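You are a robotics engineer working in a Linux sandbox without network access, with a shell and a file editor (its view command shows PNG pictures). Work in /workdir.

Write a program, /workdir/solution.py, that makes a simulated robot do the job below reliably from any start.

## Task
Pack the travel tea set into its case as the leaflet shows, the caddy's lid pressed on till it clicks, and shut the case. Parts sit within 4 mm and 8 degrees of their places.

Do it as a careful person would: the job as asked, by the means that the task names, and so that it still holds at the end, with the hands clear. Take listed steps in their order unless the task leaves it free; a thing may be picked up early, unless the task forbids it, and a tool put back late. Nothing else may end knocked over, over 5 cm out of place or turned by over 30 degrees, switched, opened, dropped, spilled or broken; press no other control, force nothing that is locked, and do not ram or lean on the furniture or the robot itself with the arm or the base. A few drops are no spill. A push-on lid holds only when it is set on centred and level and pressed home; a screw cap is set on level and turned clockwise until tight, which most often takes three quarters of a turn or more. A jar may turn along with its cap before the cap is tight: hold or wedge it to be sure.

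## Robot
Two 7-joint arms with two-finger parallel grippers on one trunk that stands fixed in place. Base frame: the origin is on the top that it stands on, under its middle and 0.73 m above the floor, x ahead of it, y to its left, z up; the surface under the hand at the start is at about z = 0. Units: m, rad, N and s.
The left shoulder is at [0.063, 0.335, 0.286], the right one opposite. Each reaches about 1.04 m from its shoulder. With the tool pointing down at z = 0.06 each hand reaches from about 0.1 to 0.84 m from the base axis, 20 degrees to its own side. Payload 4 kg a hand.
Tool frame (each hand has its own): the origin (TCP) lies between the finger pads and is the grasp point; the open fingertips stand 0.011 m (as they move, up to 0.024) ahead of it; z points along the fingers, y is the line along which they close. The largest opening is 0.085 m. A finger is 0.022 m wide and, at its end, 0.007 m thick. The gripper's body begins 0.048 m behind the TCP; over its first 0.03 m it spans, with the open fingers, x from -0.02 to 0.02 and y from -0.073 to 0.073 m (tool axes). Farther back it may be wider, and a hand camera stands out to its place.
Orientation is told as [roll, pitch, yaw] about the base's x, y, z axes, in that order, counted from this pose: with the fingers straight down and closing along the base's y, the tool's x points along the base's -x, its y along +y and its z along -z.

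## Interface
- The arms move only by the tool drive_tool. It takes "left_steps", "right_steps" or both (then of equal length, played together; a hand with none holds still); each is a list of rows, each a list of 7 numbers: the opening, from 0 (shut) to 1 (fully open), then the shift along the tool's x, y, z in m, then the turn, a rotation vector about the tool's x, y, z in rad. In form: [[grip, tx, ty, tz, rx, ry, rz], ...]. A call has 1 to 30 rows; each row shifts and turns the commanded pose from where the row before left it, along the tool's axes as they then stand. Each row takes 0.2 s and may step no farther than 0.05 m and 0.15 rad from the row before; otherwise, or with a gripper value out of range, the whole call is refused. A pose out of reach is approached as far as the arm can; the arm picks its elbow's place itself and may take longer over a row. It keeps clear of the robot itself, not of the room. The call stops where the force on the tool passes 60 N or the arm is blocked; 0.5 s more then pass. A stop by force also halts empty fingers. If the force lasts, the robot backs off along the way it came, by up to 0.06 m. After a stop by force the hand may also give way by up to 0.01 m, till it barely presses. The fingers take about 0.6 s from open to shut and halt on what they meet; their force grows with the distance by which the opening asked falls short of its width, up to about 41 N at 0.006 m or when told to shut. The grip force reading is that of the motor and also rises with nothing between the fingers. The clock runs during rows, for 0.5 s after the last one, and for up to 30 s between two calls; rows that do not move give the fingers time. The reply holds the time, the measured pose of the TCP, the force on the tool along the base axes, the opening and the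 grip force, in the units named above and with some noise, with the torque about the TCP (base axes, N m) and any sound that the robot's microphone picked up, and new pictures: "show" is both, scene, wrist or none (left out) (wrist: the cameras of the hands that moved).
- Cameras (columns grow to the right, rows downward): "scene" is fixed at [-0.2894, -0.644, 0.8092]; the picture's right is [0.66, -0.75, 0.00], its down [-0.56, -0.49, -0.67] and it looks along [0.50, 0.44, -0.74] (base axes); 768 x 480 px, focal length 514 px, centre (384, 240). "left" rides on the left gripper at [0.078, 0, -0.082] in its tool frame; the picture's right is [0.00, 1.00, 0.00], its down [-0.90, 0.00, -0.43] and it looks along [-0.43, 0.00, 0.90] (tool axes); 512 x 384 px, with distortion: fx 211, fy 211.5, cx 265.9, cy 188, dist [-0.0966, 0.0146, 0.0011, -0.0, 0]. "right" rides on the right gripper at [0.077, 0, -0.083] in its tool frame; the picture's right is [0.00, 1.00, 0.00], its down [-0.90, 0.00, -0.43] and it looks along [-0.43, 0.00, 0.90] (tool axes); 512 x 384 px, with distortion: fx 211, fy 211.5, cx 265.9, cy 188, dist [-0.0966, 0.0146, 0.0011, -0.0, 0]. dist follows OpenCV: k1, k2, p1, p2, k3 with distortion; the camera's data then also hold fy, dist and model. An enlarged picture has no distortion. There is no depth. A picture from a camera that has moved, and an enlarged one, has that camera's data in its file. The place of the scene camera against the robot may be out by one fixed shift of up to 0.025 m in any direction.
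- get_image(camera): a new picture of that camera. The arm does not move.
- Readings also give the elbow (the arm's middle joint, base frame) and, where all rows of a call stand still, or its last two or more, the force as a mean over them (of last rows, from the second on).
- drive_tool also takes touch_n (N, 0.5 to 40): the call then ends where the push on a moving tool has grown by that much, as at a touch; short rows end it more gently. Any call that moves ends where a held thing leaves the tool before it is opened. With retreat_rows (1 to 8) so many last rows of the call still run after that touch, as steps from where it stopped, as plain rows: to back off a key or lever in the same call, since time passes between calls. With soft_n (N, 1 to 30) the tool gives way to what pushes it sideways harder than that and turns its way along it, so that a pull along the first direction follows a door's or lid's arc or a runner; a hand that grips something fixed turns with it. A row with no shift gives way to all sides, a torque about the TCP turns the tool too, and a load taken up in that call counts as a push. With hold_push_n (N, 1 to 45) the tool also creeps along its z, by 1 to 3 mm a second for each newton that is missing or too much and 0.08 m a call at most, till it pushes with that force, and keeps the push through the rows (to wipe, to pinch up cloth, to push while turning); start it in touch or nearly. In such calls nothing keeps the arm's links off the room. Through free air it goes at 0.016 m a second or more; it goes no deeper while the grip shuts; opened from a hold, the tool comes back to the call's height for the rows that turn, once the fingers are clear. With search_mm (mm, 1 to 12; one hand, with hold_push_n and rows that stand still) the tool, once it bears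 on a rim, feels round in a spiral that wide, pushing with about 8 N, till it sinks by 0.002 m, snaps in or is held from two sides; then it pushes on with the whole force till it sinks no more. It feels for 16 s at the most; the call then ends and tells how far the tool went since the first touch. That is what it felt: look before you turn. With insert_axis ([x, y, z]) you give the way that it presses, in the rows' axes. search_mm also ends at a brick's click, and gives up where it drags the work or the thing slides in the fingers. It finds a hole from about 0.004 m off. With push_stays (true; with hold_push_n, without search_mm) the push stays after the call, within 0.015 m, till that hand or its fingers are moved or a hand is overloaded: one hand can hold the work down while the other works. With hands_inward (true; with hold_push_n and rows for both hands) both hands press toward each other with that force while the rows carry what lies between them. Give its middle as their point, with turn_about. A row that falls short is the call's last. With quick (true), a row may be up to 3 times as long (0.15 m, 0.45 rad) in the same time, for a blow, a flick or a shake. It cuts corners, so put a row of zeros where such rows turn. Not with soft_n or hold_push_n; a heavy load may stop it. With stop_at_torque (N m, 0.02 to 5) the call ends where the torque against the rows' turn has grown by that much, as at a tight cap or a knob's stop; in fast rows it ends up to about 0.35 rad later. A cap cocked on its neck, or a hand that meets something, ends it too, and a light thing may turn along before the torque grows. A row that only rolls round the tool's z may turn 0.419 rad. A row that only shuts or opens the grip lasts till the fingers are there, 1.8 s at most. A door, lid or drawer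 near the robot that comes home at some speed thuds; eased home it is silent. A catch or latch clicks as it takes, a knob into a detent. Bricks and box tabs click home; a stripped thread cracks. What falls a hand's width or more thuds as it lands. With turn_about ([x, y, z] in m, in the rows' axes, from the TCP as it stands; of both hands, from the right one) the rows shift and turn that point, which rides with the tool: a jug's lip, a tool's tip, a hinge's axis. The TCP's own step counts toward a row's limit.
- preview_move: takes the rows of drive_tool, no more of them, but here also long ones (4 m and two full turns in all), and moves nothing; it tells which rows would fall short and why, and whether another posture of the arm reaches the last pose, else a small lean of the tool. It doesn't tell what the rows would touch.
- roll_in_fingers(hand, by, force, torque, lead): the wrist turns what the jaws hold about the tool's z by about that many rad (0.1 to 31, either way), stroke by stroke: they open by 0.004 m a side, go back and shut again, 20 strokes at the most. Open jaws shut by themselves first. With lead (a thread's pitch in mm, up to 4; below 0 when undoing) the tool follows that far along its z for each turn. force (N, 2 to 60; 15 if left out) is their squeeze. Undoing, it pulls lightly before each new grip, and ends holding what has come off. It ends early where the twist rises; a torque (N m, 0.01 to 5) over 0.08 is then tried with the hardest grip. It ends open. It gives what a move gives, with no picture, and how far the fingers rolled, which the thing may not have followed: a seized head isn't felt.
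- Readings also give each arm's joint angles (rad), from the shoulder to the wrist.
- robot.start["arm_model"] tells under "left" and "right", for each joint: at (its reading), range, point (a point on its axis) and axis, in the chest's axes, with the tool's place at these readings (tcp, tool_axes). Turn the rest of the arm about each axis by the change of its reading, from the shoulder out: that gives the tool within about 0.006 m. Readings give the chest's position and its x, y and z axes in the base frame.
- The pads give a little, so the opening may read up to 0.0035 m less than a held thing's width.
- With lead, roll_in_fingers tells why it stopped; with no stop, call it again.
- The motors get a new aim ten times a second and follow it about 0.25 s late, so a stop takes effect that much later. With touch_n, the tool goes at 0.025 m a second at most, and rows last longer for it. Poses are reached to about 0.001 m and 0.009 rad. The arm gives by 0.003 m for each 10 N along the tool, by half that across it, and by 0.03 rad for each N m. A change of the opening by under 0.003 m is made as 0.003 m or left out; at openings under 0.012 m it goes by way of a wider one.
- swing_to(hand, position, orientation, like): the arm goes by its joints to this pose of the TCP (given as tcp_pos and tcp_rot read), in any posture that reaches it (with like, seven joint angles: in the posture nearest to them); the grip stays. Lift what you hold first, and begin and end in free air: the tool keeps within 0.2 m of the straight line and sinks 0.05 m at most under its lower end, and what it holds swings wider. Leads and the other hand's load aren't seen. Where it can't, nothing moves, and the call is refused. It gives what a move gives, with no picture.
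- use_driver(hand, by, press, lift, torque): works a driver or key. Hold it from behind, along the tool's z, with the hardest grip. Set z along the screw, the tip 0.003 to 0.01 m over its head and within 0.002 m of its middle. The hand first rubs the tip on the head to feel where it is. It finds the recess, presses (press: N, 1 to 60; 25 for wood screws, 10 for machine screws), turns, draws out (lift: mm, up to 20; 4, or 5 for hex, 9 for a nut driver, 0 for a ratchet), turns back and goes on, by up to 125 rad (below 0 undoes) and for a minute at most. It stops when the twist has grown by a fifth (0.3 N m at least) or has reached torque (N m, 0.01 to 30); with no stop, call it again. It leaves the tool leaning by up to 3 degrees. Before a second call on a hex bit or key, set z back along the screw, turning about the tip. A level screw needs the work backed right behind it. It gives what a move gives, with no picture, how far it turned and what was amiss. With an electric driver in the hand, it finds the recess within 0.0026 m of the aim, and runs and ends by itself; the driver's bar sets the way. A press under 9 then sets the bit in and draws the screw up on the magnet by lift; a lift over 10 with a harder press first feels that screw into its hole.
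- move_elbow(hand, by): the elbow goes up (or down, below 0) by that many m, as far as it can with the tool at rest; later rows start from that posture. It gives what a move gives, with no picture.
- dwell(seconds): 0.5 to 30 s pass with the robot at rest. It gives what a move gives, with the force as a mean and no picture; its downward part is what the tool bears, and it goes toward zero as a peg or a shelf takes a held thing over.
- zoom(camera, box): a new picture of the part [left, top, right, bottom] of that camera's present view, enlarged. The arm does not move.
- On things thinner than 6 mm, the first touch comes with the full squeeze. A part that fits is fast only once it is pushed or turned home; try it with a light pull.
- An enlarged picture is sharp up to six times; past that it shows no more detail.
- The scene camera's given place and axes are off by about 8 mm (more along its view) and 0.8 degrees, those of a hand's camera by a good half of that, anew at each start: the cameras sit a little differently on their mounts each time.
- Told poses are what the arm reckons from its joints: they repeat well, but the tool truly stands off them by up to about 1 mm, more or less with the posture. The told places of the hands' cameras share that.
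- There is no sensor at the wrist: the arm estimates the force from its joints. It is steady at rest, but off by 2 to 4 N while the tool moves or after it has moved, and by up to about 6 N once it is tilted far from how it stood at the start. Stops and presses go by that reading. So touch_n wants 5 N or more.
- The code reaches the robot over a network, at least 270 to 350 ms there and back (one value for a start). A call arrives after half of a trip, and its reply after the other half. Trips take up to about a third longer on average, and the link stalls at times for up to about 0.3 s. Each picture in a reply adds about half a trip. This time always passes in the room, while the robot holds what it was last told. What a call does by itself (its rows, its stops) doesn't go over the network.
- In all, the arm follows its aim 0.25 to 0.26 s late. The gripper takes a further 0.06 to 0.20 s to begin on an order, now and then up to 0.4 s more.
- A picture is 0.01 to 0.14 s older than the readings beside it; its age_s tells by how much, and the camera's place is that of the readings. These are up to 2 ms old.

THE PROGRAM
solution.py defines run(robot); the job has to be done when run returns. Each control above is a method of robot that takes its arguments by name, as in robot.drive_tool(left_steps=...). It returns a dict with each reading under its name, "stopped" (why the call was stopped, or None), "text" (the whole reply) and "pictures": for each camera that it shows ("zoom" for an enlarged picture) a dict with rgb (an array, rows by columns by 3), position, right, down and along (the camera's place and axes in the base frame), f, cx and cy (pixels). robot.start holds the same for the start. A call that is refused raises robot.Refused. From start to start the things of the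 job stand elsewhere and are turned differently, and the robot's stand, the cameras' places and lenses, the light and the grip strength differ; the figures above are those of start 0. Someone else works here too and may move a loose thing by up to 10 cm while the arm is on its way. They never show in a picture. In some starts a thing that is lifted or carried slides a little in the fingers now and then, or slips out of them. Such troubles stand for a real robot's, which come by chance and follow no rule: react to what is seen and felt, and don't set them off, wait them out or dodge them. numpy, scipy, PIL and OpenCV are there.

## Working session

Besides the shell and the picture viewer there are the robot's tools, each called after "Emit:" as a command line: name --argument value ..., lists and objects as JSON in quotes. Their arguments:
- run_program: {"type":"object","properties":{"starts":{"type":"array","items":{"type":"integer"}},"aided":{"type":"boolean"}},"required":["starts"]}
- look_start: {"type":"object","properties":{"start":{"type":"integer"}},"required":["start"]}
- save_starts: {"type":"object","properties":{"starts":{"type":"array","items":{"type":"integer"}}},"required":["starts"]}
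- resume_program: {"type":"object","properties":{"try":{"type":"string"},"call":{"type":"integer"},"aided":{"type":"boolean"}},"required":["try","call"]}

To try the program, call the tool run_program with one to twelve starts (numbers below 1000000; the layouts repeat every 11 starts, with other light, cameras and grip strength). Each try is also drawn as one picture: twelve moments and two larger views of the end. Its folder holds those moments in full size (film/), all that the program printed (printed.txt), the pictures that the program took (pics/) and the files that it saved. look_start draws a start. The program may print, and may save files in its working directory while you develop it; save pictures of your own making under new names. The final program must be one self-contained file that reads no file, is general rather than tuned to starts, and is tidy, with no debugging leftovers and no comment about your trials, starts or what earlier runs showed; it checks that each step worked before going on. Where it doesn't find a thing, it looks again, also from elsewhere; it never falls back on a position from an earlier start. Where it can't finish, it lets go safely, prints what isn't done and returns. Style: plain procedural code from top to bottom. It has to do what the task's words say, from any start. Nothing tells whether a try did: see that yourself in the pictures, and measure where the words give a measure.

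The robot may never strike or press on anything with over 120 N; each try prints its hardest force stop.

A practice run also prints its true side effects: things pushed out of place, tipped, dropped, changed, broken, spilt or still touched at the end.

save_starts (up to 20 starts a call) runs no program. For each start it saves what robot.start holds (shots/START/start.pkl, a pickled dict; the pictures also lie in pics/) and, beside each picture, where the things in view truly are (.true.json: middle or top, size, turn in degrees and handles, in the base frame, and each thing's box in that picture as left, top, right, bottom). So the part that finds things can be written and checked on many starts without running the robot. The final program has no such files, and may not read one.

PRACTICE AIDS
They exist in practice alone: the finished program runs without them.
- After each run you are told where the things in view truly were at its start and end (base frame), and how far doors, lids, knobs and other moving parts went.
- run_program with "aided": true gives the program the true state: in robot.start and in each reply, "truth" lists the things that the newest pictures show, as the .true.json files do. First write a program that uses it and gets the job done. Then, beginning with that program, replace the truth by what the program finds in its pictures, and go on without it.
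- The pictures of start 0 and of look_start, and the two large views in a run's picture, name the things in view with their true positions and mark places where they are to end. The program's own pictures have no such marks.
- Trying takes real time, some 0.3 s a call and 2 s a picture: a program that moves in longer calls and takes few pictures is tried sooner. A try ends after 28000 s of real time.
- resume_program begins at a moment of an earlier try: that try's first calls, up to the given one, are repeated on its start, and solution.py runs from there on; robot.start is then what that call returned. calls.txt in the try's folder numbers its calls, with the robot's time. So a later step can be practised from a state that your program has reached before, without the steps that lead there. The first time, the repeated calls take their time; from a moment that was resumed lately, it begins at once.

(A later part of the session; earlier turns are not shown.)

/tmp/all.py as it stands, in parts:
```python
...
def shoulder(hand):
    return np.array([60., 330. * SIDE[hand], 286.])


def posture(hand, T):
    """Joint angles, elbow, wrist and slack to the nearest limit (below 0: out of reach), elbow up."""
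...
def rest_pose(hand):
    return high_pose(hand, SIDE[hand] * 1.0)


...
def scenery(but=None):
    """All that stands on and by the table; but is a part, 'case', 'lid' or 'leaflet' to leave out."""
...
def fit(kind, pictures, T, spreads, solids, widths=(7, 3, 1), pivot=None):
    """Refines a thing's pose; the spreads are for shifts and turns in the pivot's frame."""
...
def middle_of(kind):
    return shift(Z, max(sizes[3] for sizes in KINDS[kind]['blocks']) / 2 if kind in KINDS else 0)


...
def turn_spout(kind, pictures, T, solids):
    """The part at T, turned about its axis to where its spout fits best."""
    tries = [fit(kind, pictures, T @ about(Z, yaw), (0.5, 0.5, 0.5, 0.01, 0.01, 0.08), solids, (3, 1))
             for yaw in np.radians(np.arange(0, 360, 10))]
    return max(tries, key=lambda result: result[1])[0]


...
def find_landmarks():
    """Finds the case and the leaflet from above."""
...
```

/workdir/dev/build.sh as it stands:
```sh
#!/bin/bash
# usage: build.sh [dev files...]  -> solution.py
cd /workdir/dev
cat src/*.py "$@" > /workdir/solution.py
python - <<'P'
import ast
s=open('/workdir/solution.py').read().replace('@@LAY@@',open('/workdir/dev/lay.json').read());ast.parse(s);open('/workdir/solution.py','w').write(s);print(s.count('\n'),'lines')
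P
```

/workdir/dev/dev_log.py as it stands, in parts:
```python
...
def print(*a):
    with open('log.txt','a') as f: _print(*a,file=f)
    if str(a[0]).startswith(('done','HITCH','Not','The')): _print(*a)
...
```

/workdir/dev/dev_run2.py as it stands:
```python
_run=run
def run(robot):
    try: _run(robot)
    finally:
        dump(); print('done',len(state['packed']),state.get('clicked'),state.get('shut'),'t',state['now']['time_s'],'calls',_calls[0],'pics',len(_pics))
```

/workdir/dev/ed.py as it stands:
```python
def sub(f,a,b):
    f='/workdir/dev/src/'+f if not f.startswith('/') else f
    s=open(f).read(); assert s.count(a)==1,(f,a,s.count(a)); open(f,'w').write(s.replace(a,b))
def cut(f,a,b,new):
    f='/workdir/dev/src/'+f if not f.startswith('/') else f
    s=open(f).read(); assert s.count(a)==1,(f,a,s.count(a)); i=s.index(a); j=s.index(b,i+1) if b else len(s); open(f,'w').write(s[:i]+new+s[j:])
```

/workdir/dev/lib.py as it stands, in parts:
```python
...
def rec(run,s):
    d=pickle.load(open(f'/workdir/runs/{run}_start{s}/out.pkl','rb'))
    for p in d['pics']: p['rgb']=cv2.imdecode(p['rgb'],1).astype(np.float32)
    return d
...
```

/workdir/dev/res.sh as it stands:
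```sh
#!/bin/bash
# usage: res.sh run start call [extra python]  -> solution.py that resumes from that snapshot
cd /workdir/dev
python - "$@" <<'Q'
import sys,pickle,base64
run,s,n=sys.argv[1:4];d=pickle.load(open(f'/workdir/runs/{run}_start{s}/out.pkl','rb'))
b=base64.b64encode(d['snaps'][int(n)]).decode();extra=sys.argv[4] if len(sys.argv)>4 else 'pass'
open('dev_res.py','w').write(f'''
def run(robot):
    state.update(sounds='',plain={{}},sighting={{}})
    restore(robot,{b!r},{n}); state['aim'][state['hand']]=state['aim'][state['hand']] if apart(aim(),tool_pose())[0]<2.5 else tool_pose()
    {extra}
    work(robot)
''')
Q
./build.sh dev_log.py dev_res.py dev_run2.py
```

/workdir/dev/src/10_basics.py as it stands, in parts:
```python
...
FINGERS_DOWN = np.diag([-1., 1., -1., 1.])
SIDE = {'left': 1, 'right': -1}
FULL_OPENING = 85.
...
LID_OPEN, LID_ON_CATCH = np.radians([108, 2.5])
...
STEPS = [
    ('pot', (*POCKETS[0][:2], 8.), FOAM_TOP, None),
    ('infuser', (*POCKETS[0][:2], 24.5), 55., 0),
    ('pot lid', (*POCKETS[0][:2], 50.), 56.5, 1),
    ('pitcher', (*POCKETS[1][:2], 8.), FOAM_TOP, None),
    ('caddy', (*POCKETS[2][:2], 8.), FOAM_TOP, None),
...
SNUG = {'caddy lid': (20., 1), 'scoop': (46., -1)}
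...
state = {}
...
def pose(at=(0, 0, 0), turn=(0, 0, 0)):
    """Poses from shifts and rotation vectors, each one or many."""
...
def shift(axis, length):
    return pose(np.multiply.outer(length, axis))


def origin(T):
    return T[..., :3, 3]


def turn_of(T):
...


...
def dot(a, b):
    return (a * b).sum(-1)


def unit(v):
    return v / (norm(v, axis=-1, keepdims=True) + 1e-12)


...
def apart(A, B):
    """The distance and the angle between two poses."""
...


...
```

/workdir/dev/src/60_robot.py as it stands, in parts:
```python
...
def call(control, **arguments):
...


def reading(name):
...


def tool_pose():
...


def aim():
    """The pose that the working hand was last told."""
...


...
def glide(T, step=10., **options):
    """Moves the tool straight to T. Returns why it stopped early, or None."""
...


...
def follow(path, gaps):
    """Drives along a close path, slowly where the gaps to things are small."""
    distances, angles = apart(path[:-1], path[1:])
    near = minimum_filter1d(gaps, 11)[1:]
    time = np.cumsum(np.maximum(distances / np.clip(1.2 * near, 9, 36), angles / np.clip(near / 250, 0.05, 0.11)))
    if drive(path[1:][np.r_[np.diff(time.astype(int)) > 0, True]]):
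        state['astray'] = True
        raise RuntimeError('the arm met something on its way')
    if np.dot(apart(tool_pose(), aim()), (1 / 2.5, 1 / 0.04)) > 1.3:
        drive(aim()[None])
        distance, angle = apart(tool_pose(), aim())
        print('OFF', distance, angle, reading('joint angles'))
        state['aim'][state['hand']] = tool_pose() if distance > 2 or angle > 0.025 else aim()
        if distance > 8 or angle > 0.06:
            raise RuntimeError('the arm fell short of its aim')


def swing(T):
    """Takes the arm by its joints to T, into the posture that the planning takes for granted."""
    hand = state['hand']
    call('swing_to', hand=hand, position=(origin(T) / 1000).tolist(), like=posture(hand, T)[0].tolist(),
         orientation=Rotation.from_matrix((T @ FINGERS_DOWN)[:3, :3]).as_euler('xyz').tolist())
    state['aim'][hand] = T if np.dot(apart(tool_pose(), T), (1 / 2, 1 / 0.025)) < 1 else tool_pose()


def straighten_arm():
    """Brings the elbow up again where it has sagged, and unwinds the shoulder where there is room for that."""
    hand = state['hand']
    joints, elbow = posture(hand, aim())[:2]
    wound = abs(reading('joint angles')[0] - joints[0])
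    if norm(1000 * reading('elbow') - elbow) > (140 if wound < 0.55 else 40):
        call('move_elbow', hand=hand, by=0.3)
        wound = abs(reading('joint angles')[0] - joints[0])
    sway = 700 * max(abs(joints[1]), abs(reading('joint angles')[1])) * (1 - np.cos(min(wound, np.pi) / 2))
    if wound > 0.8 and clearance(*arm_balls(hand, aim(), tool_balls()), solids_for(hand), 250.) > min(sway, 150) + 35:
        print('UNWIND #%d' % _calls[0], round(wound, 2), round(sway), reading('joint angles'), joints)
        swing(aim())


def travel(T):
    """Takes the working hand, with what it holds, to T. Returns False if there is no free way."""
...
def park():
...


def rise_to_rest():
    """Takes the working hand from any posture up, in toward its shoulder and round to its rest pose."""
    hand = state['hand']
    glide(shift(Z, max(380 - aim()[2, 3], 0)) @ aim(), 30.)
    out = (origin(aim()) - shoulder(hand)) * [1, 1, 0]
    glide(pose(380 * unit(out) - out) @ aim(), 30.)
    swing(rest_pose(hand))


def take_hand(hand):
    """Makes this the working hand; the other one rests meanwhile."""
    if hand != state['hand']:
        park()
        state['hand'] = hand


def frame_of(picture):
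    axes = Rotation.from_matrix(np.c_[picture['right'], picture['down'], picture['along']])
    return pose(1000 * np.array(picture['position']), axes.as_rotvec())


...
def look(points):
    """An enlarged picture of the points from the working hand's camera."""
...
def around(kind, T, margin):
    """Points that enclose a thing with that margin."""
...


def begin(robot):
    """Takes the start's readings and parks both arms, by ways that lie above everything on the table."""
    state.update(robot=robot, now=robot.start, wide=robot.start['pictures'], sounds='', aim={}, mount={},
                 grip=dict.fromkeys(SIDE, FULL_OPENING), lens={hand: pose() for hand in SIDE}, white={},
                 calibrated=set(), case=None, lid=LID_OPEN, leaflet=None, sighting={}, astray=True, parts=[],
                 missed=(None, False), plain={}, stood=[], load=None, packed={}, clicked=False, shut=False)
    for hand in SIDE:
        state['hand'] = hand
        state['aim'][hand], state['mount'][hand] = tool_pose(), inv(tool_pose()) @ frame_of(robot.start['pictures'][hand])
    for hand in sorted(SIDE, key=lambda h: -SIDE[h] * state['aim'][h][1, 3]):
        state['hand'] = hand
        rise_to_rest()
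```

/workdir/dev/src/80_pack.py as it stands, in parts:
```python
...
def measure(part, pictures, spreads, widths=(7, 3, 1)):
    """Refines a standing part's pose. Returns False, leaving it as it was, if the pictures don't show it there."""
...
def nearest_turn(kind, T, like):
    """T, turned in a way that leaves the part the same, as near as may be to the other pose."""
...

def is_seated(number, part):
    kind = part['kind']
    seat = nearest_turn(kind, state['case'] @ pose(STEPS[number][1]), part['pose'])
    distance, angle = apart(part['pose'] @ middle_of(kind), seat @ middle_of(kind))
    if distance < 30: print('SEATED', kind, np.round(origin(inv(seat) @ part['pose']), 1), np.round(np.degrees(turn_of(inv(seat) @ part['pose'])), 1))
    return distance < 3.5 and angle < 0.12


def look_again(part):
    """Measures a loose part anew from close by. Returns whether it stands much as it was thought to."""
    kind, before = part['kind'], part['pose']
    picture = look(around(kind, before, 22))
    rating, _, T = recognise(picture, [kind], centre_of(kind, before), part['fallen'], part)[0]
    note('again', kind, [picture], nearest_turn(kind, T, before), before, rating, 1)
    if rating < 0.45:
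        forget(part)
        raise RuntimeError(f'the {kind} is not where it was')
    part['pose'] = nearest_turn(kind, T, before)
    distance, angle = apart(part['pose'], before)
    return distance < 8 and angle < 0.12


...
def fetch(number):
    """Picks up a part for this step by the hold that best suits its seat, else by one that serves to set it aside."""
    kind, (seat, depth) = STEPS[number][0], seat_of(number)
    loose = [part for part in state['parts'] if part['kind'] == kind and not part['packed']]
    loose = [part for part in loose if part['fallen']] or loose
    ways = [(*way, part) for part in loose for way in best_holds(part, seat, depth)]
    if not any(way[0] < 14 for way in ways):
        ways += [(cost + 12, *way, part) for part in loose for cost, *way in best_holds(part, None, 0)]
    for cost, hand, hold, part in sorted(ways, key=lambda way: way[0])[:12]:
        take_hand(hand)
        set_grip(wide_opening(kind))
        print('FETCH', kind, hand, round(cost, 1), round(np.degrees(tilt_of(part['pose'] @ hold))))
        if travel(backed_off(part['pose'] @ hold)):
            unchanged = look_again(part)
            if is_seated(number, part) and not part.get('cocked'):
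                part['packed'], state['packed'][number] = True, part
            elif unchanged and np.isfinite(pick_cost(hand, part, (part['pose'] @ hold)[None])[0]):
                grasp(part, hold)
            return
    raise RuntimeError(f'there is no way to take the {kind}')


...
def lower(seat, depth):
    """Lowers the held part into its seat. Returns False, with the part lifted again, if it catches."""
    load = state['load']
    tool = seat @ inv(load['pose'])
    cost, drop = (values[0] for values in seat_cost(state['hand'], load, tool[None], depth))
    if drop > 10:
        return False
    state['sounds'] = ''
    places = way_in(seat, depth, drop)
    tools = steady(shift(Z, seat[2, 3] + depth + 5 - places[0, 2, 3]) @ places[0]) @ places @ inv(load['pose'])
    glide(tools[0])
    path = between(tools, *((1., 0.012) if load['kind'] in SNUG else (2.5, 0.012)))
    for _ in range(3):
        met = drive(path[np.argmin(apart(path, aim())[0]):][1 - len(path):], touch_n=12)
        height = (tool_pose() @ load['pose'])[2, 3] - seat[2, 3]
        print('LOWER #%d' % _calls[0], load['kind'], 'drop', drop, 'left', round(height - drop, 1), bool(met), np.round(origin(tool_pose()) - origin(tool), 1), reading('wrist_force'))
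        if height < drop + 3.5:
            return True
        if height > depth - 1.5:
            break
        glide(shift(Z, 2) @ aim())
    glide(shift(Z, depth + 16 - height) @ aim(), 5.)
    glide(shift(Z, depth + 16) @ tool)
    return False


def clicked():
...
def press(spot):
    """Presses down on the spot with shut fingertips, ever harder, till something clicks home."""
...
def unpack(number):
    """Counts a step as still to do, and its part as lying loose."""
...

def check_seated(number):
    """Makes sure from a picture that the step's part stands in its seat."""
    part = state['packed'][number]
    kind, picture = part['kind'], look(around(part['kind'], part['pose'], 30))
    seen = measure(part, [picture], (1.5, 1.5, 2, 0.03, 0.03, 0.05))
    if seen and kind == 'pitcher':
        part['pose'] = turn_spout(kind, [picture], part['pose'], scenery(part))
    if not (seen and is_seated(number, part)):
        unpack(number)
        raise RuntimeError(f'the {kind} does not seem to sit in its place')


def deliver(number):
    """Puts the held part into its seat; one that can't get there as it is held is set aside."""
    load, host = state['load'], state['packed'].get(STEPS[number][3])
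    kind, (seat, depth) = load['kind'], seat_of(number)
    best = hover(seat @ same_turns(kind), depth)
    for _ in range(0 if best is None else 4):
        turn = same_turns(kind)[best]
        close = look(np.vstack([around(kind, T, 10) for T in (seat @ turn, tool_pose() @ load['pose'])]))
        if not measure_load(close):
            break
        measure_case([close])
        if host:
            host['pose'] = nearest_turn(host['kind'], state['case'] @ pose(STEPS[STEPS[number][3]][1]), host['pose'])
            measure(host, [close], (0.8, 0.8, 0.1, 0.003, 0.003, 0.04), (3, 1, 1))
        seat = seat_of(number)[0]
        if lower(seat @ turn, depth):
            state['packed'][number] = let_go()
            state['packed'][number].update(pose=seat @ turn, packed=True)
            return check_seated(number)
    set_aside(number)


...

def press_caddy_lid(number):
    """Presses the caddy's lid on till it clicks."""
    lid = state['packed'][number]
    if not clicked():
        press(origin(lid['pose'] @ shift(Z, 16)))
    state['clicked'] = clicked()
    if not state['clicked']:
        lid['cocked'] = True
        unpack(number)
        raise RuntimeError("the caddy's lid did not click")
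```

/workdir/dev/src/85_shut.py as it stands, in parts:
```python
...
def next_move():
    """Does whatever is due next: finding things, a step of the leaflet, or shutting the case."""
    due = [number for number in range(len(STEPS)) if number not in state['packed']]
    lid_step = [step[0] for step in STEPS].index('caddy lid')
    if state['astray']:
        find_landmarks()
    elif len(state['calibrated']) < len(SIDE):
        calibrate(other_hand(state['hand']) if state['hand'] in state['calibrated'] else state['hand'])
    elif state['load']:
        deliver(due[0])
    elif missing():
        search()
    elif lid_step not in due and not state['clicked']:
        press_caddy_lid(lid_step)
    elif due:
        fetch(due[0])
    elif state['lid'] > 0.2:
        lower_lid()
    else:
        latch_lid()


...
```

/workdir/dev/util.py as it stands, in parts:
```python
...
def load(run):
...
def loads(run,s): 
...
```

```bash
cd /workdir/dev; python - <<'E'
from ed import *
cut('80_pack.py','def is_seated(number, part):','def look_again','''def true_seat(number, part):
    """The step's seat in the case, turned as much like the part as its shape allows."""
    return nearest_turn(part['kind'], state['case'] @ pose(STEPS[number][1]), part['pose'])


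def is_seated(number, part):
    """Whether the part stands in the step's seat; the caddy's lid may ride high until it has been pressed."""
    kind, seat = part['kind'], true_seat(number, part)
    distance, angle = apart(part['pose'] @ middle_of(kind), seat @ middle_of(kind))
    if distance < 30: print('SEATED', kind, np.round(origin(inv(seat) @ part['pose']), 1), np.round(np.degrees(turn_of(inv(seat) @ part['pose'])), 1))
    if kind == 'caddy lid' and not part.get('pressed'):
        return distance < 8 and angle < 0.3
    return distance < 3.5 and angle < (0.05 if kind == 'scoop' else 0.12)


''')
cut('80_pack.py','def check_seated(number):','def deliver','''def check_seated(number):
    """Makes sure from a picture that the step's part stands in its seat."""
    part = state['packed'][number]
    kind, part['pose'] = part['kind'], true_seat(number, part)
    picture = look(around(kind, part['pose'], 30))
    seen = measure(part, [picture], (1.5, 1.5, 0.2, 0.005, 0.04, 0.02) if kind == 'scoop' else (1.5, 1.5, 2, 0.03, 0.03, 0.05))
    if seen and kind == 'pitcher':
        part['pose'] = turn_spout(kind, [picture], part['pose'], scenery(part))
    if not (seen and is_seated(number, part)):
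        unpack(number)
        raise RuntimeError(f'the {kind} does not seem to sit in its place')


''')
sub('80_pack.py',"host['pose'] = nearest_turn(host['kind'], state['case'] @ pose(STEPS[STEPS[number][3]][1]), host['pose'])","host['pose'] = true_seat(STEPS[number][3], host)")
sub('80_pack.py',"if is_seated(number, part) and not part.get('cocked'):","if is_seated(number, part):")
cut('80_pack.py','def press_caddy_lid(number):',None,'''def press_caddy_lid(number):
    """Presses the caddy's lid on till it clicks; a cocked one is pressed on its high side."""
    lid = state['packed'][number]
    for _ in range(3):
        if not clicked():
            top = lid['pose'] @ shift(Z, 16)
            downhill = top[:3, 2] * [1, 1, 0]
            press(origin(top) - 12 * unit(downhill) * (norm(downhill) > 0.07))
            check_seated(number)
    lid['pressed'] = True
    if not is_seated(number, lid):
        unpack(number)
        raise RuntimeError("the caddy's lid does not go home")
    if not clicked():
        print("The caddy's lid looks home after the hardest press, but no click was heard.")


''')
sub('85_shut.py',"""    if state['astray']:
        find_landmarks()""","""    if state['unrested']:
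        rise_to_rest()
    elif state['cramped']:
        unwind()
    elif state['astray']:
        find_landmarks()""")
sub('85_shut.py',"elif lid_step not in due and not state['clicked']:","elif lid_step not in due and not state['packed'][lid_step].get('pressed'):")
cut('60_robot.py','def swing(T):','def straighten_arm','''def swing(T):
    """Takes the arm by its joints to T, into the posture that the planning takes for granted. Returns whether it could."""
    hand = state['hand']
    try:
        call('swing_to', hand=hand, position=(origin(T) / 1000).tolist(), like=posture(hand, T)[0].tolist(),
             orientation=Rotation.from_matrix((T @ FINGERS_DOWN)[:3, :3]).as_euler('xyz').tolist())
    except state['robot'].Refused as e:
        print('REFUSED', e)
        return False
    arrived = np.dot(apart(tool_pose(), T), (1 / 2, 1 / 0.025)) < 1
    print('SWUNG TO', apart(tool_pose(), T), reading('joint angles'), posture(hand, T)[0])
    state['aim'][hand] = T if arrived else tool_pose()
    return True


''')
cut('60_robot.py','def rise_to_rest():','def take_hand','''def rise_to_rest():
    """Takes the next arm from the posture that it started in up, in toward its shoulder and round to its rest pose."""
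    hand = state['hand'] = state['unrested'][0]
    glide(shift(Z, max(380 - aim()[2, 3], 0)) @ aim(), 30.)
    out = (origin(aim()) - shoulder(hand)) * [1, 1, 0]
    glide(pose(380 * unit(out) - out) @ aim(), 30.)
    if not swing(rest_pose(hand)):
        park()
    state['unrested'].remove(hand)


def unwind():
    """Takes an arm that has run into a joint's limit up into free air and into its usual posture."""
    state['cramped'] = False
    if travel(shift(Z, max(330 - aim()[2, 3], 0)) @ aim()):
        swing(aim())


''')
sub('60_robot.py',"""            raise RuntimeError('the arm fell short of its aim')""","""            state['cramped'] = True
            raise RuntimeError('the arm fell short of its aim')""")
cut('60_robot.py',"def begin(robot):",None,'''def begin(robot):
    """Takes the start's readings."""
    state.update(robot=robot, now=robot.start, wide=robot.start['pictures'], sounds='', aim={}, mount={},
                 grip=dict.fromkeys(SIDE, FULL_OPENING), lens={hand: pose() for hand in SIDE}, white={},
                 calibrated=set(), case=None, lid=LID_OPEN, leaflet=None, sighting={}, astray=True, cramped=False,
                 parts=[], missed=(None, False), plain={}, stood=[], load=None, packed={}, shut=False)
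    for hand in SIDE:
        state['hand'] = hand
        state['aim'][hand], state['mount'][hand] = tool_pose(), inv(tool_pose()) @ frame_of(robot.start['pictures'][hand])
    state['unrested'] = sorted(SIDE, key=lambda h: -SIDE[h] * state['aim'][h][1, 3])


''')
E
sed -i "s/state.update(sounds='',plain={{}},sighting={{}})/state.update(sounds='',plain={{}},sighting={{}},unrested=[],cramped=False)/" res.sh
cat > t6.py <<'E'
from lib import *
for s in (12,15,18,19,21):
    d=rec('019',s)
    for n in d['notes']:
        if n['what']=='measure' and n['kind']=='scoop':
            state.update(pickle.loads(n['state']));p=d['pics'][n['pics'][0]]
            if 10 in state['packed']:
                part=state['packed'][10];seat=true_seat(10,part)
                tr=[t for t in p['truth'] if 'scoop' in t['name']][0]
                T,sc,sh=fit('scoop',[p],seat,(1.5, 1.5, 0.2, 0.005, 0.04, 0.02),scenery(part),(7,3,1),seat@middle_of('scoop'))
                print(s,'truth z',round(tr['centre'][2]*1e3-27.5,1),'tilt',tr.get('tilt'),'fit',origin(inv(seat)@T).round(1),np.degrees(turn_of(inv(seat)@T)).round(1),round(sc,2),'old',round(n['score'],2))
E
python t6.py
```

```text
12 truth z 0.5 tilt 0 fit [ 0.3 -0.6  0. ] [-0.1 -0.7 -0.2] 0.74 old 0.78
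12 truth z 0.5 tilt 0 fit [ 0.3 -0.3 -0. ] [ 0.1  0.2 -0.1] 0.74 old 0.83
12 truth z 0.5 tilt 0 fit [ 0.3 -0.7  0. ] [-0.  -0.  -0.2] 0.71 old 0.74
15 truth z 3.5 tilt 4 fit [-2.6 -0.5 -0. ] [-0.1 -0.5 -0.8] 0.64 old 0.73
15 truth z 3.5 tilt 4 fit [ 0.5 -0.7  0. ] [ 0.1 -0.1  0.2] 0.63 old 0.68
18 truth z 0.5 tilt 0 fit [-0.9  0.2  0. ] [ 0.  -0.8 -0.6] 0.8 old 0.83
18 truth z 0.5 tilt 0 fit [-0.1  1.1 -0. ] [-0.1 -0.1 -0.5] 0.78 old 0.86
19 truth z 3.5 tilt 4 fit [3.6 0.4 0.1] [ 0.  -5.6 -0.2] 0.75 old 0.8
19 truth z 3.5 tilt 4 fit [0.9 0.5 0. ] [ 0.1 -0.5 -0.3] 0.73 old 0.78
19 truth z 3.5 tilt 4 fit [3.  0.5 0.2] [-0.  -6.5 -0. ] 0.77 old 0.71
19 truth z 3.5 tilt 4 fit [1.  0.5 0. ] [ 0.1  0.7 -0.1] 0.75 old 0.79
19 truth z 3.5 tilt 4 fit [ 0.3  0.6 -0. ] [ 0.1 -0.9 -0.2] 0.76 old 0.78
19 truth z 3.5 tilt 4 fit [0.8 0.3 0. ] [-0.   1.1  0.3] 0.75 old 0.77
19 truth z 0.5 tilt 0 fit [-0.5  0.7  0. ] [ 0.1 -0.4 -0. ] 0.76 old 0.81
19 truth z 0.5 tilt 0 fit [0.4 0.5 0. ] [ 0.1  2.6 -0.2] 0.8 old 0.82
21 truth z 3.5 tilt 4 fit [0.8 0.5 0. ] [ 0.   0.8 -0.9] 0.59 old 0.76
21 truth z 3.5 tilt 4 fit [-2.3  0.5  0.1] [-0.   3.7 -0.6] 0.72 old 0.79
21 truth z 0.5 tilt 0 fit [-0.5  0.7  0.1] [-0.  -2.  -0.2] 0.78 old 0.75
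21 truth z 0.5 tilt 0 fit [0.1 0.1 0. ] [-0.   0.5 -0.1] 0.79 old 0.79
```

```bash
cd /workdir/dev; python - <<'E'
from ed import *
cut('80_pack.py','def is_seated(number, part):','def look_again','''def is_seated(number, part):
    """Whether the part stands in the step's seat. The caddy's lid may ride high until it has been
    pressed; a scoop with one end on the foam shows that by its slope better than by its height."""
    kind = part['kind']
    off = inv(true_seat(number, part) @ middle_of(kind)) @ part['pose'] @ middle_of(kind)
    shifts, turns = (3.5, 0.12) if kind != 'scoop' else ((3.5, 3.5, 7), (0.2, 0.055, 0.12))
    if norm(origin(off)) < 30: print('SEATED', kind, np.round(origin(off), 1), np.round(np.degrees(turn_of(off)), 1))
    leeway = 2.5 if kind == 'caddy lid' and not part.get('pressed') else 1
    return max(norm(origin(off) / shifts), norm(turn_of(off) / turns)) < leeway


''')
sub('80_pack.py',"(1.5, 1.5, 0.2, 0.005, 0.04, 0.02) if kind == 'scoop' else (1.5, 1.5, 2, 0.03, 0.03, 0.05))","(1.5, 1.5, 2, 0.03, 0.03, 0.05))")
sub('80_pack.py',"        if height < drop + 3.5:","        if height < (max(drop + 1.4, 2.5) if load['kind'] == 'scoop' else drop + 3.5):")
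sub('80_pack.py',"        if height > depth - 1.5:","        if height > depth - 1.5 or not met:")
E
./build.sh dev_log.py dev_run2.py
```

```text
1986 lines
```

Emit:
run_program --starts '[11,16,17,19,31,21,14,20]' --aided true

```text
start 11: the program ran to its end; ended at 1031 s after 566 calls; force stops 0; side effects: none; picture: runs/020_start11/film.png
truly, at the start (base frame, m): travel tea case middle [0.215, -0.223, 0.015], turned -89.0 degrees; little clay pot middle [0.243, -0.021, 0.026], turned -72.0 degrees; clay pot lid middle [0.224, 0.098, 0.02], turned 51.0 degrees; glass tea pitcher middle [0.317, -0.427, 0.039], turned -33.0 degrees; small tea caddy middle [0.351, -0.539, 0.036], turned 72.0 degrees; small clay cup middle [0.126, 0.178, 0.024], turned 92.0 degrees; small clay cup middle [0.136, 0.087, 0.024], turned 168.0 degrees; small clay cup middle [0.157, -0.458, 0.024], turned -19.0 degrees; small clay cup middle [0.228, -0.43, 0.024], turned -90.0 degrees; caddy lid middle [0.231, -0.585, 0.016], turned -130.0 degrees; tea set leaflet middle [0.487, 0.171, 0.133], turned -90.0 degrees; travel tea case lid middle [0.351, -0.222, 0.093], turned to 108.0 degrees (shut 0.0, open 108.0); second tea set board middle [0.233, -0.5, 0.004], turned -90.0 degrees; first tea set board middle [0.233, 0.11, 0.004], turned -90.0 degrees
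truly, at the end (base frame, m): travel tea case middle [0.215, -0.225, 0.015], turned -89.0 degrees; second tea set board middle [0.233, -0.5, 0.004], turned -90.0 degrees
truly, parts that move: travel tea case lid turns from 0 (shut) to 108 (open) degrees: 108 at the start, -0 to 108 on the way, -0 at the end
HITCH #233 the pitcher could not be gripped
done 11 None True t 1030.9 calls 566 pics 142

start 16: the program crashed; ended at 317 s after 158 calls; force stops 0; side effects: set pot is still touched; picture: runs/020_start16/film.png
truly, at the start (base frame, m): travel tea case middle [0.253, -0.17, 0.015], turned -179.0 degrees; little clay pot middle [0.214, 0.024, 0.032], turned -71.0 degrees; infuser basket middle [0.332, 0.197, 0.024], turned 136.0 degrees; clay pot lid middle [0.316, -0.037, 0.012], turned -36.0 degrees; glass tea pitcher middle [0.313, -0.44, 0.039], turned -90.0 degrees; small tea caddy middle [0.365, -0.53, 0.033], turned 167.0 degrees; small clay cup middle [0.158, 0.157, 0.024], turned 93.0 degrees; small clay cup middle [0.111, -0.017, 0.016], turned 124.0 degrees; small clay cup middle [0.228, -0.43, 0.024], turned -90.0 degrees; bamboo tea scoop middle [0.213, -0.518, 0.016], turned 15.0 degrees; caddy lid middle [0.286, -0.604, 0.016], turned 34.0 degrees; tea set leaflet middle [0.491, 0.097, 0.133], turned -92.0 degrees; travel tea case lid middle [0.256, -0.305, 0.093], turned to 108.0 degrees (shut 0.0, open 108.0); first tea set board middle [0.233, 0.11, 0.004], turned -90.0 degrees; second tea set board middle [0.233, -0.5, 0.004], turned -90.0 degrees
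truly, at the end (base frame, m): travel tea case middle [0.252, -0.17, 0.015], turned -179.0 degrees; little clay pot middle [0.331, -0.19, 0.093], turned 173.0 degrees; infuser basket middle [0.332, 0.197, 0.024], turned 136.0 degrees; clay pot lid middle [0.316, -0.037, 0.012], turned -36.0 degrees; glass tea pitcher middle [0.313, -0.44, 0.039], turned -90.0 degrees; small tea caddy middle [0.365, -0.53, 0.033], turned 167.0 degrees; small clay cup middle [0.158, 0.157, 0.024], turned 93.0 degrees; small clay cup middle [0.111, -0.017, 0.016], turned 124.0 degrees; small clay cup middle [0.228, -0.43, 0.024], turned -90.0 degrees; bamboo tea scoop middle [0.213, -0.518, 0.016], turned 15.0 degrees; travel tea case lid middle [0.256, -0.305, 0.093], turned to 108.0 degrees (shut 0.0, open 108.0); tea set leaflet middle [0.491, 0.097, 0.133], turned -92.0 degrees; first tea set board middle [0.233, 0.11, 0.004], turned -90.0 degrees; second tea set board middle [0.233, -0.5, 0.004], turned -90.0 degrees
truly, parts that move: travel tea case lid turns from 0 (shut) to 108 (open) degrees: 108 at the start, 108 to 108 on the way, 108 at the end
HITCH #151 there is no free place for the pot
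HITCH #152 there is no free place for the pot
HITCH #153 there is no free place for the pot
HITCH #154 there is no free place for the pot
HITCH #155 there is no free place for the pot
HITCH #156 there is no free place for the pot
HITCH #157 there is no free place for the pot
HITCH #158 there is no free place for the pot
done 0 None False t 296.6 calls 158 pics 60
Traceback (most recent call last):
  File "solution.py", line 1984, in run
    try: _run(robot)
         ~~~~^^^^^^^
  File "solution.py", line 1917, in run
    work(robot)
    ~~~~^^^^^^^
  File "solution.py", line 1931, in work
    park()
    ~~~~^^
  File "solution.py", line 1164, in park
    raise RuntimeError('there is no free way to the rest pose')
RuntimeError: there is no free way to the rest pose

start 17: the program ran to its end; ended at 763 s after 405 calls; force stops 0; side effects: none; picture: runs/020_start17/film.png
truly, at the start (base frame, m): travel tea case middle [0.277, -0.19, 0.015], turned 172.0 degrees; little clay pot middle [0.271, 0.181, 0.032], turned 91.0 degrees; infuser basket middle [0.415, 0.262, 0.02], turned 175.0 degrees; clay pot lid middle [0.281, 0.011, 0.012], turned 114.0 degrees; glass tea pitcher middle [0.363, -0.39, 0.039], turned -90.0 degrees; small tea caddy middle [0.281, -0.465, 0.036], turned 94.0 degrees; small clay cup middle [0.333, 0.277, 0.021], turned -85.0 degrees; small clay cup middle [0.198, 0.086, 0.024], turned 4.0 degrees; small clay cup middle [0.278, -0.38, 0.024], turned -90.0 degrees; bamboo tea scoop middle [0.174, -0.46, 0.016], turned -163.0 degrees; caddy lid middle [0.278, -0.536, 0.016], turned 59.0 degrees; tea set leaflet middle [0.545, 0.182, 0.133], turned -90.0 degrees; travel tea case lid middle [0.259, -0.324, 0.093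], turned to 108.0 degrees (shut 0.0, open 108.0); second tea set board middle [0.283, -0.45, 0.004], turned -90.0 degrees; first tea set board middle [0.283, 0.16, 0.004], turned -90.0 degrees
truly, at the end (base frame, m): travel tea case middle [0.278, -0.188, 0.015], turned 172.0 degrees; infuser basket middle [0.345, -0.225, 0.041], turned 110.0 degrees; glass tea pitcher middle [0.249, -0.213, 0.039], turned 173.0 degrees; small clay cup middle [0.298, -0.149, 0.024], turned 87.0 degrees; second tea set board middle [0.283, -0.45, 0.004], turned -90.0 degrees
truly, parts that move: travel tea case lid turns from 0 (shut) to 108 (open) degrees: 108 at the start, -0 to 108 on the way, -0 at the end
done 11 None True t 762.6 calls 405 pics 102

start 19: the program ran to its end; ended at 894 s after 493 calls; force stops 0; side effects: none; picture: runs/020_start19/film.png
truly, at the start (base frame, m): travel tea case middle [0.471, -0.329, 0.015], turned 110.0 degrees; little clay pot middle [0.308, -0.028, 0.024], turned 161.0 degrees; infuser basket middle [0.244, 0.2, 0.024], turned -90.0 degrees; clay pot lid middle [0.148, 0.124, 0.02], turned -16.0 degrees; glass tea pitcher middle [0.324, -0.519, 0.039], turned -146.0 degrees; small tea caddy middle [0.318, -0.737, 0.028], turned 84.0 degrees; small clay cup middle [0.113, 0.224, 0.016], turned 129.0 degrees; small clay cup middle [0.182, 0.004, 0.024], turned -21.0 degrees; small clay cup middle [0.155, -0.472, 0.024], turned -94.0 degrees; small clay cup middle [0.26, -0.5, 0.024], turned -178.0 degrees; bamboo tea scoop middle [0.116, -0.678, 0.008], turned 148.0 degrees; caddy lid middle [0.222, -0.624, 0.016], turned -139.0 degrees; tea set leaflet middle [0.5, 0.171, 0.133], turned -89.0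 degrees; second tea set board middle [0.245, -0.569, 0.004], turned -96.0 degrees; first tea set board middle [0.234, 0.108, 0.004], turned -82.0 degrees; travel tea case lid middle [0.343, -0.376, 0.093], turned to 108.0 degrees (shut 0.0, open 108.0)
truly, at the end (base frame, m): travel tea case middle [0.472, -0.329, 0.015], turned 109.0 degrees; little clay pot middle [0.472, -0.405, 0.032], turned 109.0 degrees; infuser basket middle [0.473, -0.407, 0.041], turned -145.0 degrees; clay pot lid middle [0.473, -0.407, 0.062], turned -148.0 degrees; glass tea pitcher middle [0.437, -0.315, 0.039], turned 112.0 degrees; small clay cup middle [0.518, -0.329, 0.024], turned 14.0 degrees; small clay cup middle [0.543, -0.401, 0.024], turned -107.0 degrees; small clay cup middle [0.518, -0.329, 0.034], turned -89.0 degrees; small clay cup middle [0.543, -0.4, 0.034], turned 140.0 degrees; second tea set board middle [0.246, -0.568, 0.004], turned -96.0 degrees
truly, parts that move: travel tea case lid turns from 0 (shut) to 108 (open) degrees: 108 at the start, -0 to 108 on the way, -0 at the end
done 11 None True t 894.3 calls 493 pics 131

start 31: the program ran to its end; ended at 258 s after 125 calls; force stops 0; side effects: none; picture: runs/020_start31/film.png
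truly, at the start (base frame, m): travel tea case middle [0.282, -0.137, 0.015], turned -92.0 degrees; little clay pot middle [0.409, 0.235, 0.032], turned 174.0 degrees; infuser basket middle [0.461, 0.329, 0.021], turned -70.0 degrees; clay pot lid middle [0.217, 0.067, 0.012], turned -53.0 degrees; glass tea pitcher middle [0.422, -0.341, 0.039], turned -86.0 degrees; small tea caddy middle [0.433, -0.491, 0.036], turned 169.0 degrees; small clay cup middle [0.271, 0.328, 0.021], turned -76.0 degrees; small clay cup middle [0.249, 0.225, 0.024], turned 141.0 degrees; small clay cup middle [0.254, -0.343, 0.024], turned -86.0 degrees; small clay cup middle [0.349, -0.357, 0.024], turned 146.0 degrees; bamboo tea scoop middle [0.266, -0.49, 0.016], turned -93.0 degrees; caddy lid middle [0.354, -0.468, 0.016], turned -64.0 degrees; travel tea case lid middle [0.418, -0.142, 0.093], turned to 108.0 degrees (shut 0.0, open 108.0); second tea set board middle [0.346, -0.407, 0.004], turned -86.0 degrees; tea set leaflet middle [0.625, 0.256, 0.133], turned -92.0 degrees; first tea set board middle [0.337, 0.214, 0.004], turned -89.0 degrees
truly, at the end (base frame, m): travel tea case middle [0.282, -0.137, 0.015], turned -92.0 degrees; little clay pot middle [0.312, -0.067, 0.032], turned -92.0 degrees; infuser basket middle [0.485, 0.268, 0.019], turned -116.0 degrees; clay pot lid middle [0.217, 0.067, 0.012], turned -53.0 degrees; glass tea pitcher middle [0.422, -0.341, 0.039], turned -86.0 degrees; small tea caddy middle [0.433, -0.491, 0.036], turned 169.0 degrees; small clay cup middle [0.271, 0.328, 0.021], turned -76.0 degrees; small clay cup middle [0.249, 0.225, 0.024], turned 141.0 degrees; small clay cup middle [0.254, -0.343, 0.024], turned -86.0 degrees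; small clay cup middle [0.349, -0.357, 0.024], turned 146.0 degrees; bamboo tea scoop middle [0.266, -0.49, 0.016], turned -93.0 degrees; caddy lid middle [0.354, -0.468, 0.016], turned -64.0 degrees
truly, parts that move: travel tea case lid turns from 0 (shut) to 108 (open) degrees: 108 at the start, 108 to 108 on the way, 108 at the end
HITCH #117 a part slipped out of the fingers
HITCH #122 there is no way to take the infuser
HITCH #122 there is no way to take the infuser
HITCH #122 there is no way to take the infuser
HITCH #122 there is no way to take the infuser
HITCH #122 there is no way to take the infuser
HITCH #122 there is no way to take the infuser
HITCH #122 there is no way to take the infuser
HITCH #122 there is no way to take the infuser
done 1 None False t 257.5 calls 125 pics 49

start 21: the program ran to its end; ended at 724 s after 413 calls; force stops 0; side effects: none; picture: runs/020_start21/film.png
truly, at the start (base frame, m): travel tea case middle [0.282, -0.237, 0.015], turned -82.0 degrees; little clay pot middle [0.277, -0.032, 0.024], turned 96.0 degrees; infuser basket middle [0.436, 0.156, 0.024], turned -134.0 degrees; clay pot lid middle [0.416, 0.004, 0.02], turned 124.0 degrees; glass tea pitcher middle [0.413, -0.44, 0.039], turned -90.0 degrees; small tea caddy middle [0.31, -0.595, 0.036], turned -123.0 degrees; small clay cup middle [0.267, 0.145, 0.024], turned -16.0 degrees; small clay cup middle [0.241, 0.068, 0.024], turned 96.0 degrees; small clay cup middle [0.232, -0.466, 0.024], turned 173.0 degrees; small clay cup middle [0.328, -0.43, 0.024], turned -90.0 degrees; bamboo tea scoop middle [0.205, -0.583, 0.014], turned 53.0 degrees; caddy lid middle [0.431, -0.573, 0.016], turned 172.0 degrees; travel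 tea case lid middle [0.416, -0.219, 0.093], turned to 108.0 degrees (shut 0.0, open 108.0); first tea set board middle [0.341, 0.107, 0.004], turned -92.0 degrees; second tea set board middle [0.333, -0.5, 0.004], turned -90.0 degrees; tea set leaflet middle [0.61, 0.13, 0.133], turned -90.0 degrees
truly, at the end (base frame, m): travel tea case middle [0.281, -0.238, 0.015], turned -82.0 degrees; little clay pot middle [0.298, -0.164, 0.032], turned -82.0 degrees; infuser basket middle [0.297, -0.163, 0.041], turned -142.0 degrees; clay pot lid middle [0.296, -0.163, 0.062], turned 88.0 degrees; glass tea pitcher middle [0.312, -0.259, 0.039], turned -82.0 degrees; small clay cup middle [0.227, -0.154, 0.024], turned -68.0 degrees; small clay cup middle [0.227, -0.154, 0.034], turned 78.0 degrees; small clay cup middle [0.238, -0.229, 0.034], turned -52.0 degrees; caddy lid middle [0.321, -0.327, 0.06], turned -76.0 degrees; second tea set board middle [0.333, -0.5, 0.004], turned -90.0 degrees
truly, parts that move: travel tea case lid turns from 0 (shut) to 108 (open) degrees: 108 at the start, -0 to 108 on the way, -0 at the end
HITCH #126 the infuser could not be gripped
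done 11 None True t 723.7 calls 413 pics 109

start 14: the program ran to its end; ended at 856 s after 451 calls; force stops 0; side effects: none; picture: runs/020_start14/film.png
truly, at the start (base frame, m): travel tea case middle [0.263, -0.236, 0.015], turned -88.0 degrees; infuser basket middle [0.363, 0.227, 0.02], turned -169.0 degrees; clay pot lid middle [0.281, -0.037, 0.012], turned 166.0 degrees; glass tea pitcher middle [0.195, -0.41, 0.039], turned 88.0 degrees; small tea caddy middle [0.394, -0.531, 0.036], turned -101.0 degrees; small clay cup middle [0.257, 0.213, 0.024], turned 152.0 degrees; small clay cup middle [0.375, -0.037, 0.016], turned -157.0 degrees; small clay cup middle [0.195, -0.489, 0.024], turned 138.0 degrees; small clay cup middle [0.28, -0.469, 0.024], turned -56.0 degrees; bamboo tea scoop middle [0.287, -0.614, 0.014], turned 96.0 degrees; caddy lid middle [0.155, -0.578, 0.014], turned 126.0 degrees; tea set leaflet middle [0.551, 0.041, 0.133], turned -87.0 degrees; travel tea case lid middle [0.398, -0.232, 0.093], turned to 108.0 degrees (shut 0.0, open 108.0); second tea set board middle [0.283, -0.5, 0.004], turned -90.0 degrees; first tea set board middle [0.283, 0.11, 0.004], turned -90.0 degrees
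truly, at the end (base frame, m): travel tea case middle [0.264, -0.238, 0.015], turned -88.0 degrees; infuser basket middle [0.288, -0.165, 0.041], turned 63.0 degrees; small clay cup middle [0.221, -0.225, 0.024], turned 176.0 degrees; second tea set board middle [0.283, -0.5, 0.004], turned -90.0 degrees
truly, parts that move: travel tea case lid turns from 0 (shut) to 108 (open) degrees: 108 at the start, -0 to 108 on the way, -0 at the end
HITCH #35 the case is not where it was
done 11 None True t 856.1 calls 451 pics 118

start 20: the program ran to its end; ended at 736 s after 415 calls; force stops 0; side effects: none; picture: runs/020_start20/film.png
truly, at the start (base frame, m): travel tea case middle [0.282, -0.137, 0.015], turned -92.0 degrees; little clay pot middle [0.409, 0.235, 0.032], turned 174.0 degrees; infuser basket middle [0.461, 0.329, 0.021], turned -70.0 degrees; clay pot lid middle [0.217, 0.067, 0.012], turned -53.0 degrees; glass tea pitcher middle [0.422, -0.341, 0.039], turned -86.0 degrees; small tea caddy middle [0.433, -0.491, 0.036], turned 169.0 degrees; small clay cup middle [0.271, 0.328, 0.021], turned -76.0 degrees; small clay cup middle [0.249, 0.225, 0.024], turned 141.0 degrees; small clay cup middle [0.254, -0.343, 0.024], turned -86.0 degrees; small clay cup middle [0.349, -0.357, 0.024], turned 146.0 degrees; bamboo tea scoop middle [0.266, -0.49, 0.016], turned -93.0 degrees; caddy lid middle [0.354, -0.468, 0.016], turned -64.0 degrees; travel tea case lid middle [0.418, -0.142, 0.093], turned to 108.0 degrees (shut 0.0, open 108.0); tea set leaflet middle [0.625, 0.256, 0.133], turned -92.0 degrees; first tea set board middle [0.337, 0.214, 0.004], turned -89.0 degrees; second tea set board middle [0.346, -0.407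, 0.004], turned -86.0 degrees
truly, at the end (base frame, m): travel tea case middle [0.282, -0.136, 0.015], turned -92.0 degrees; little clay pot middle [0.311, -0.066, 0.032], turned -92.0 degrees; infuser basket middle [0.311, -0.065, 0.041], turned 133.0 degrees; clay pot lid middle [0.31, -0.064, 0.062], turned -85.0 degrees; small clay cup middle [0.24, -0.12, 0.034], turned -178.0 degrees; small clay cup middle [0.244, -0.043, 0.024], turned 124.0 degrees
truly, parts that move: travel tea case lid turns from 0 (shut) to 108 (open) degrees: 108 at the start, -0 to 108 on the way, -0 at the end
done 11 None True t 735.6 calls 415 pics 104
```

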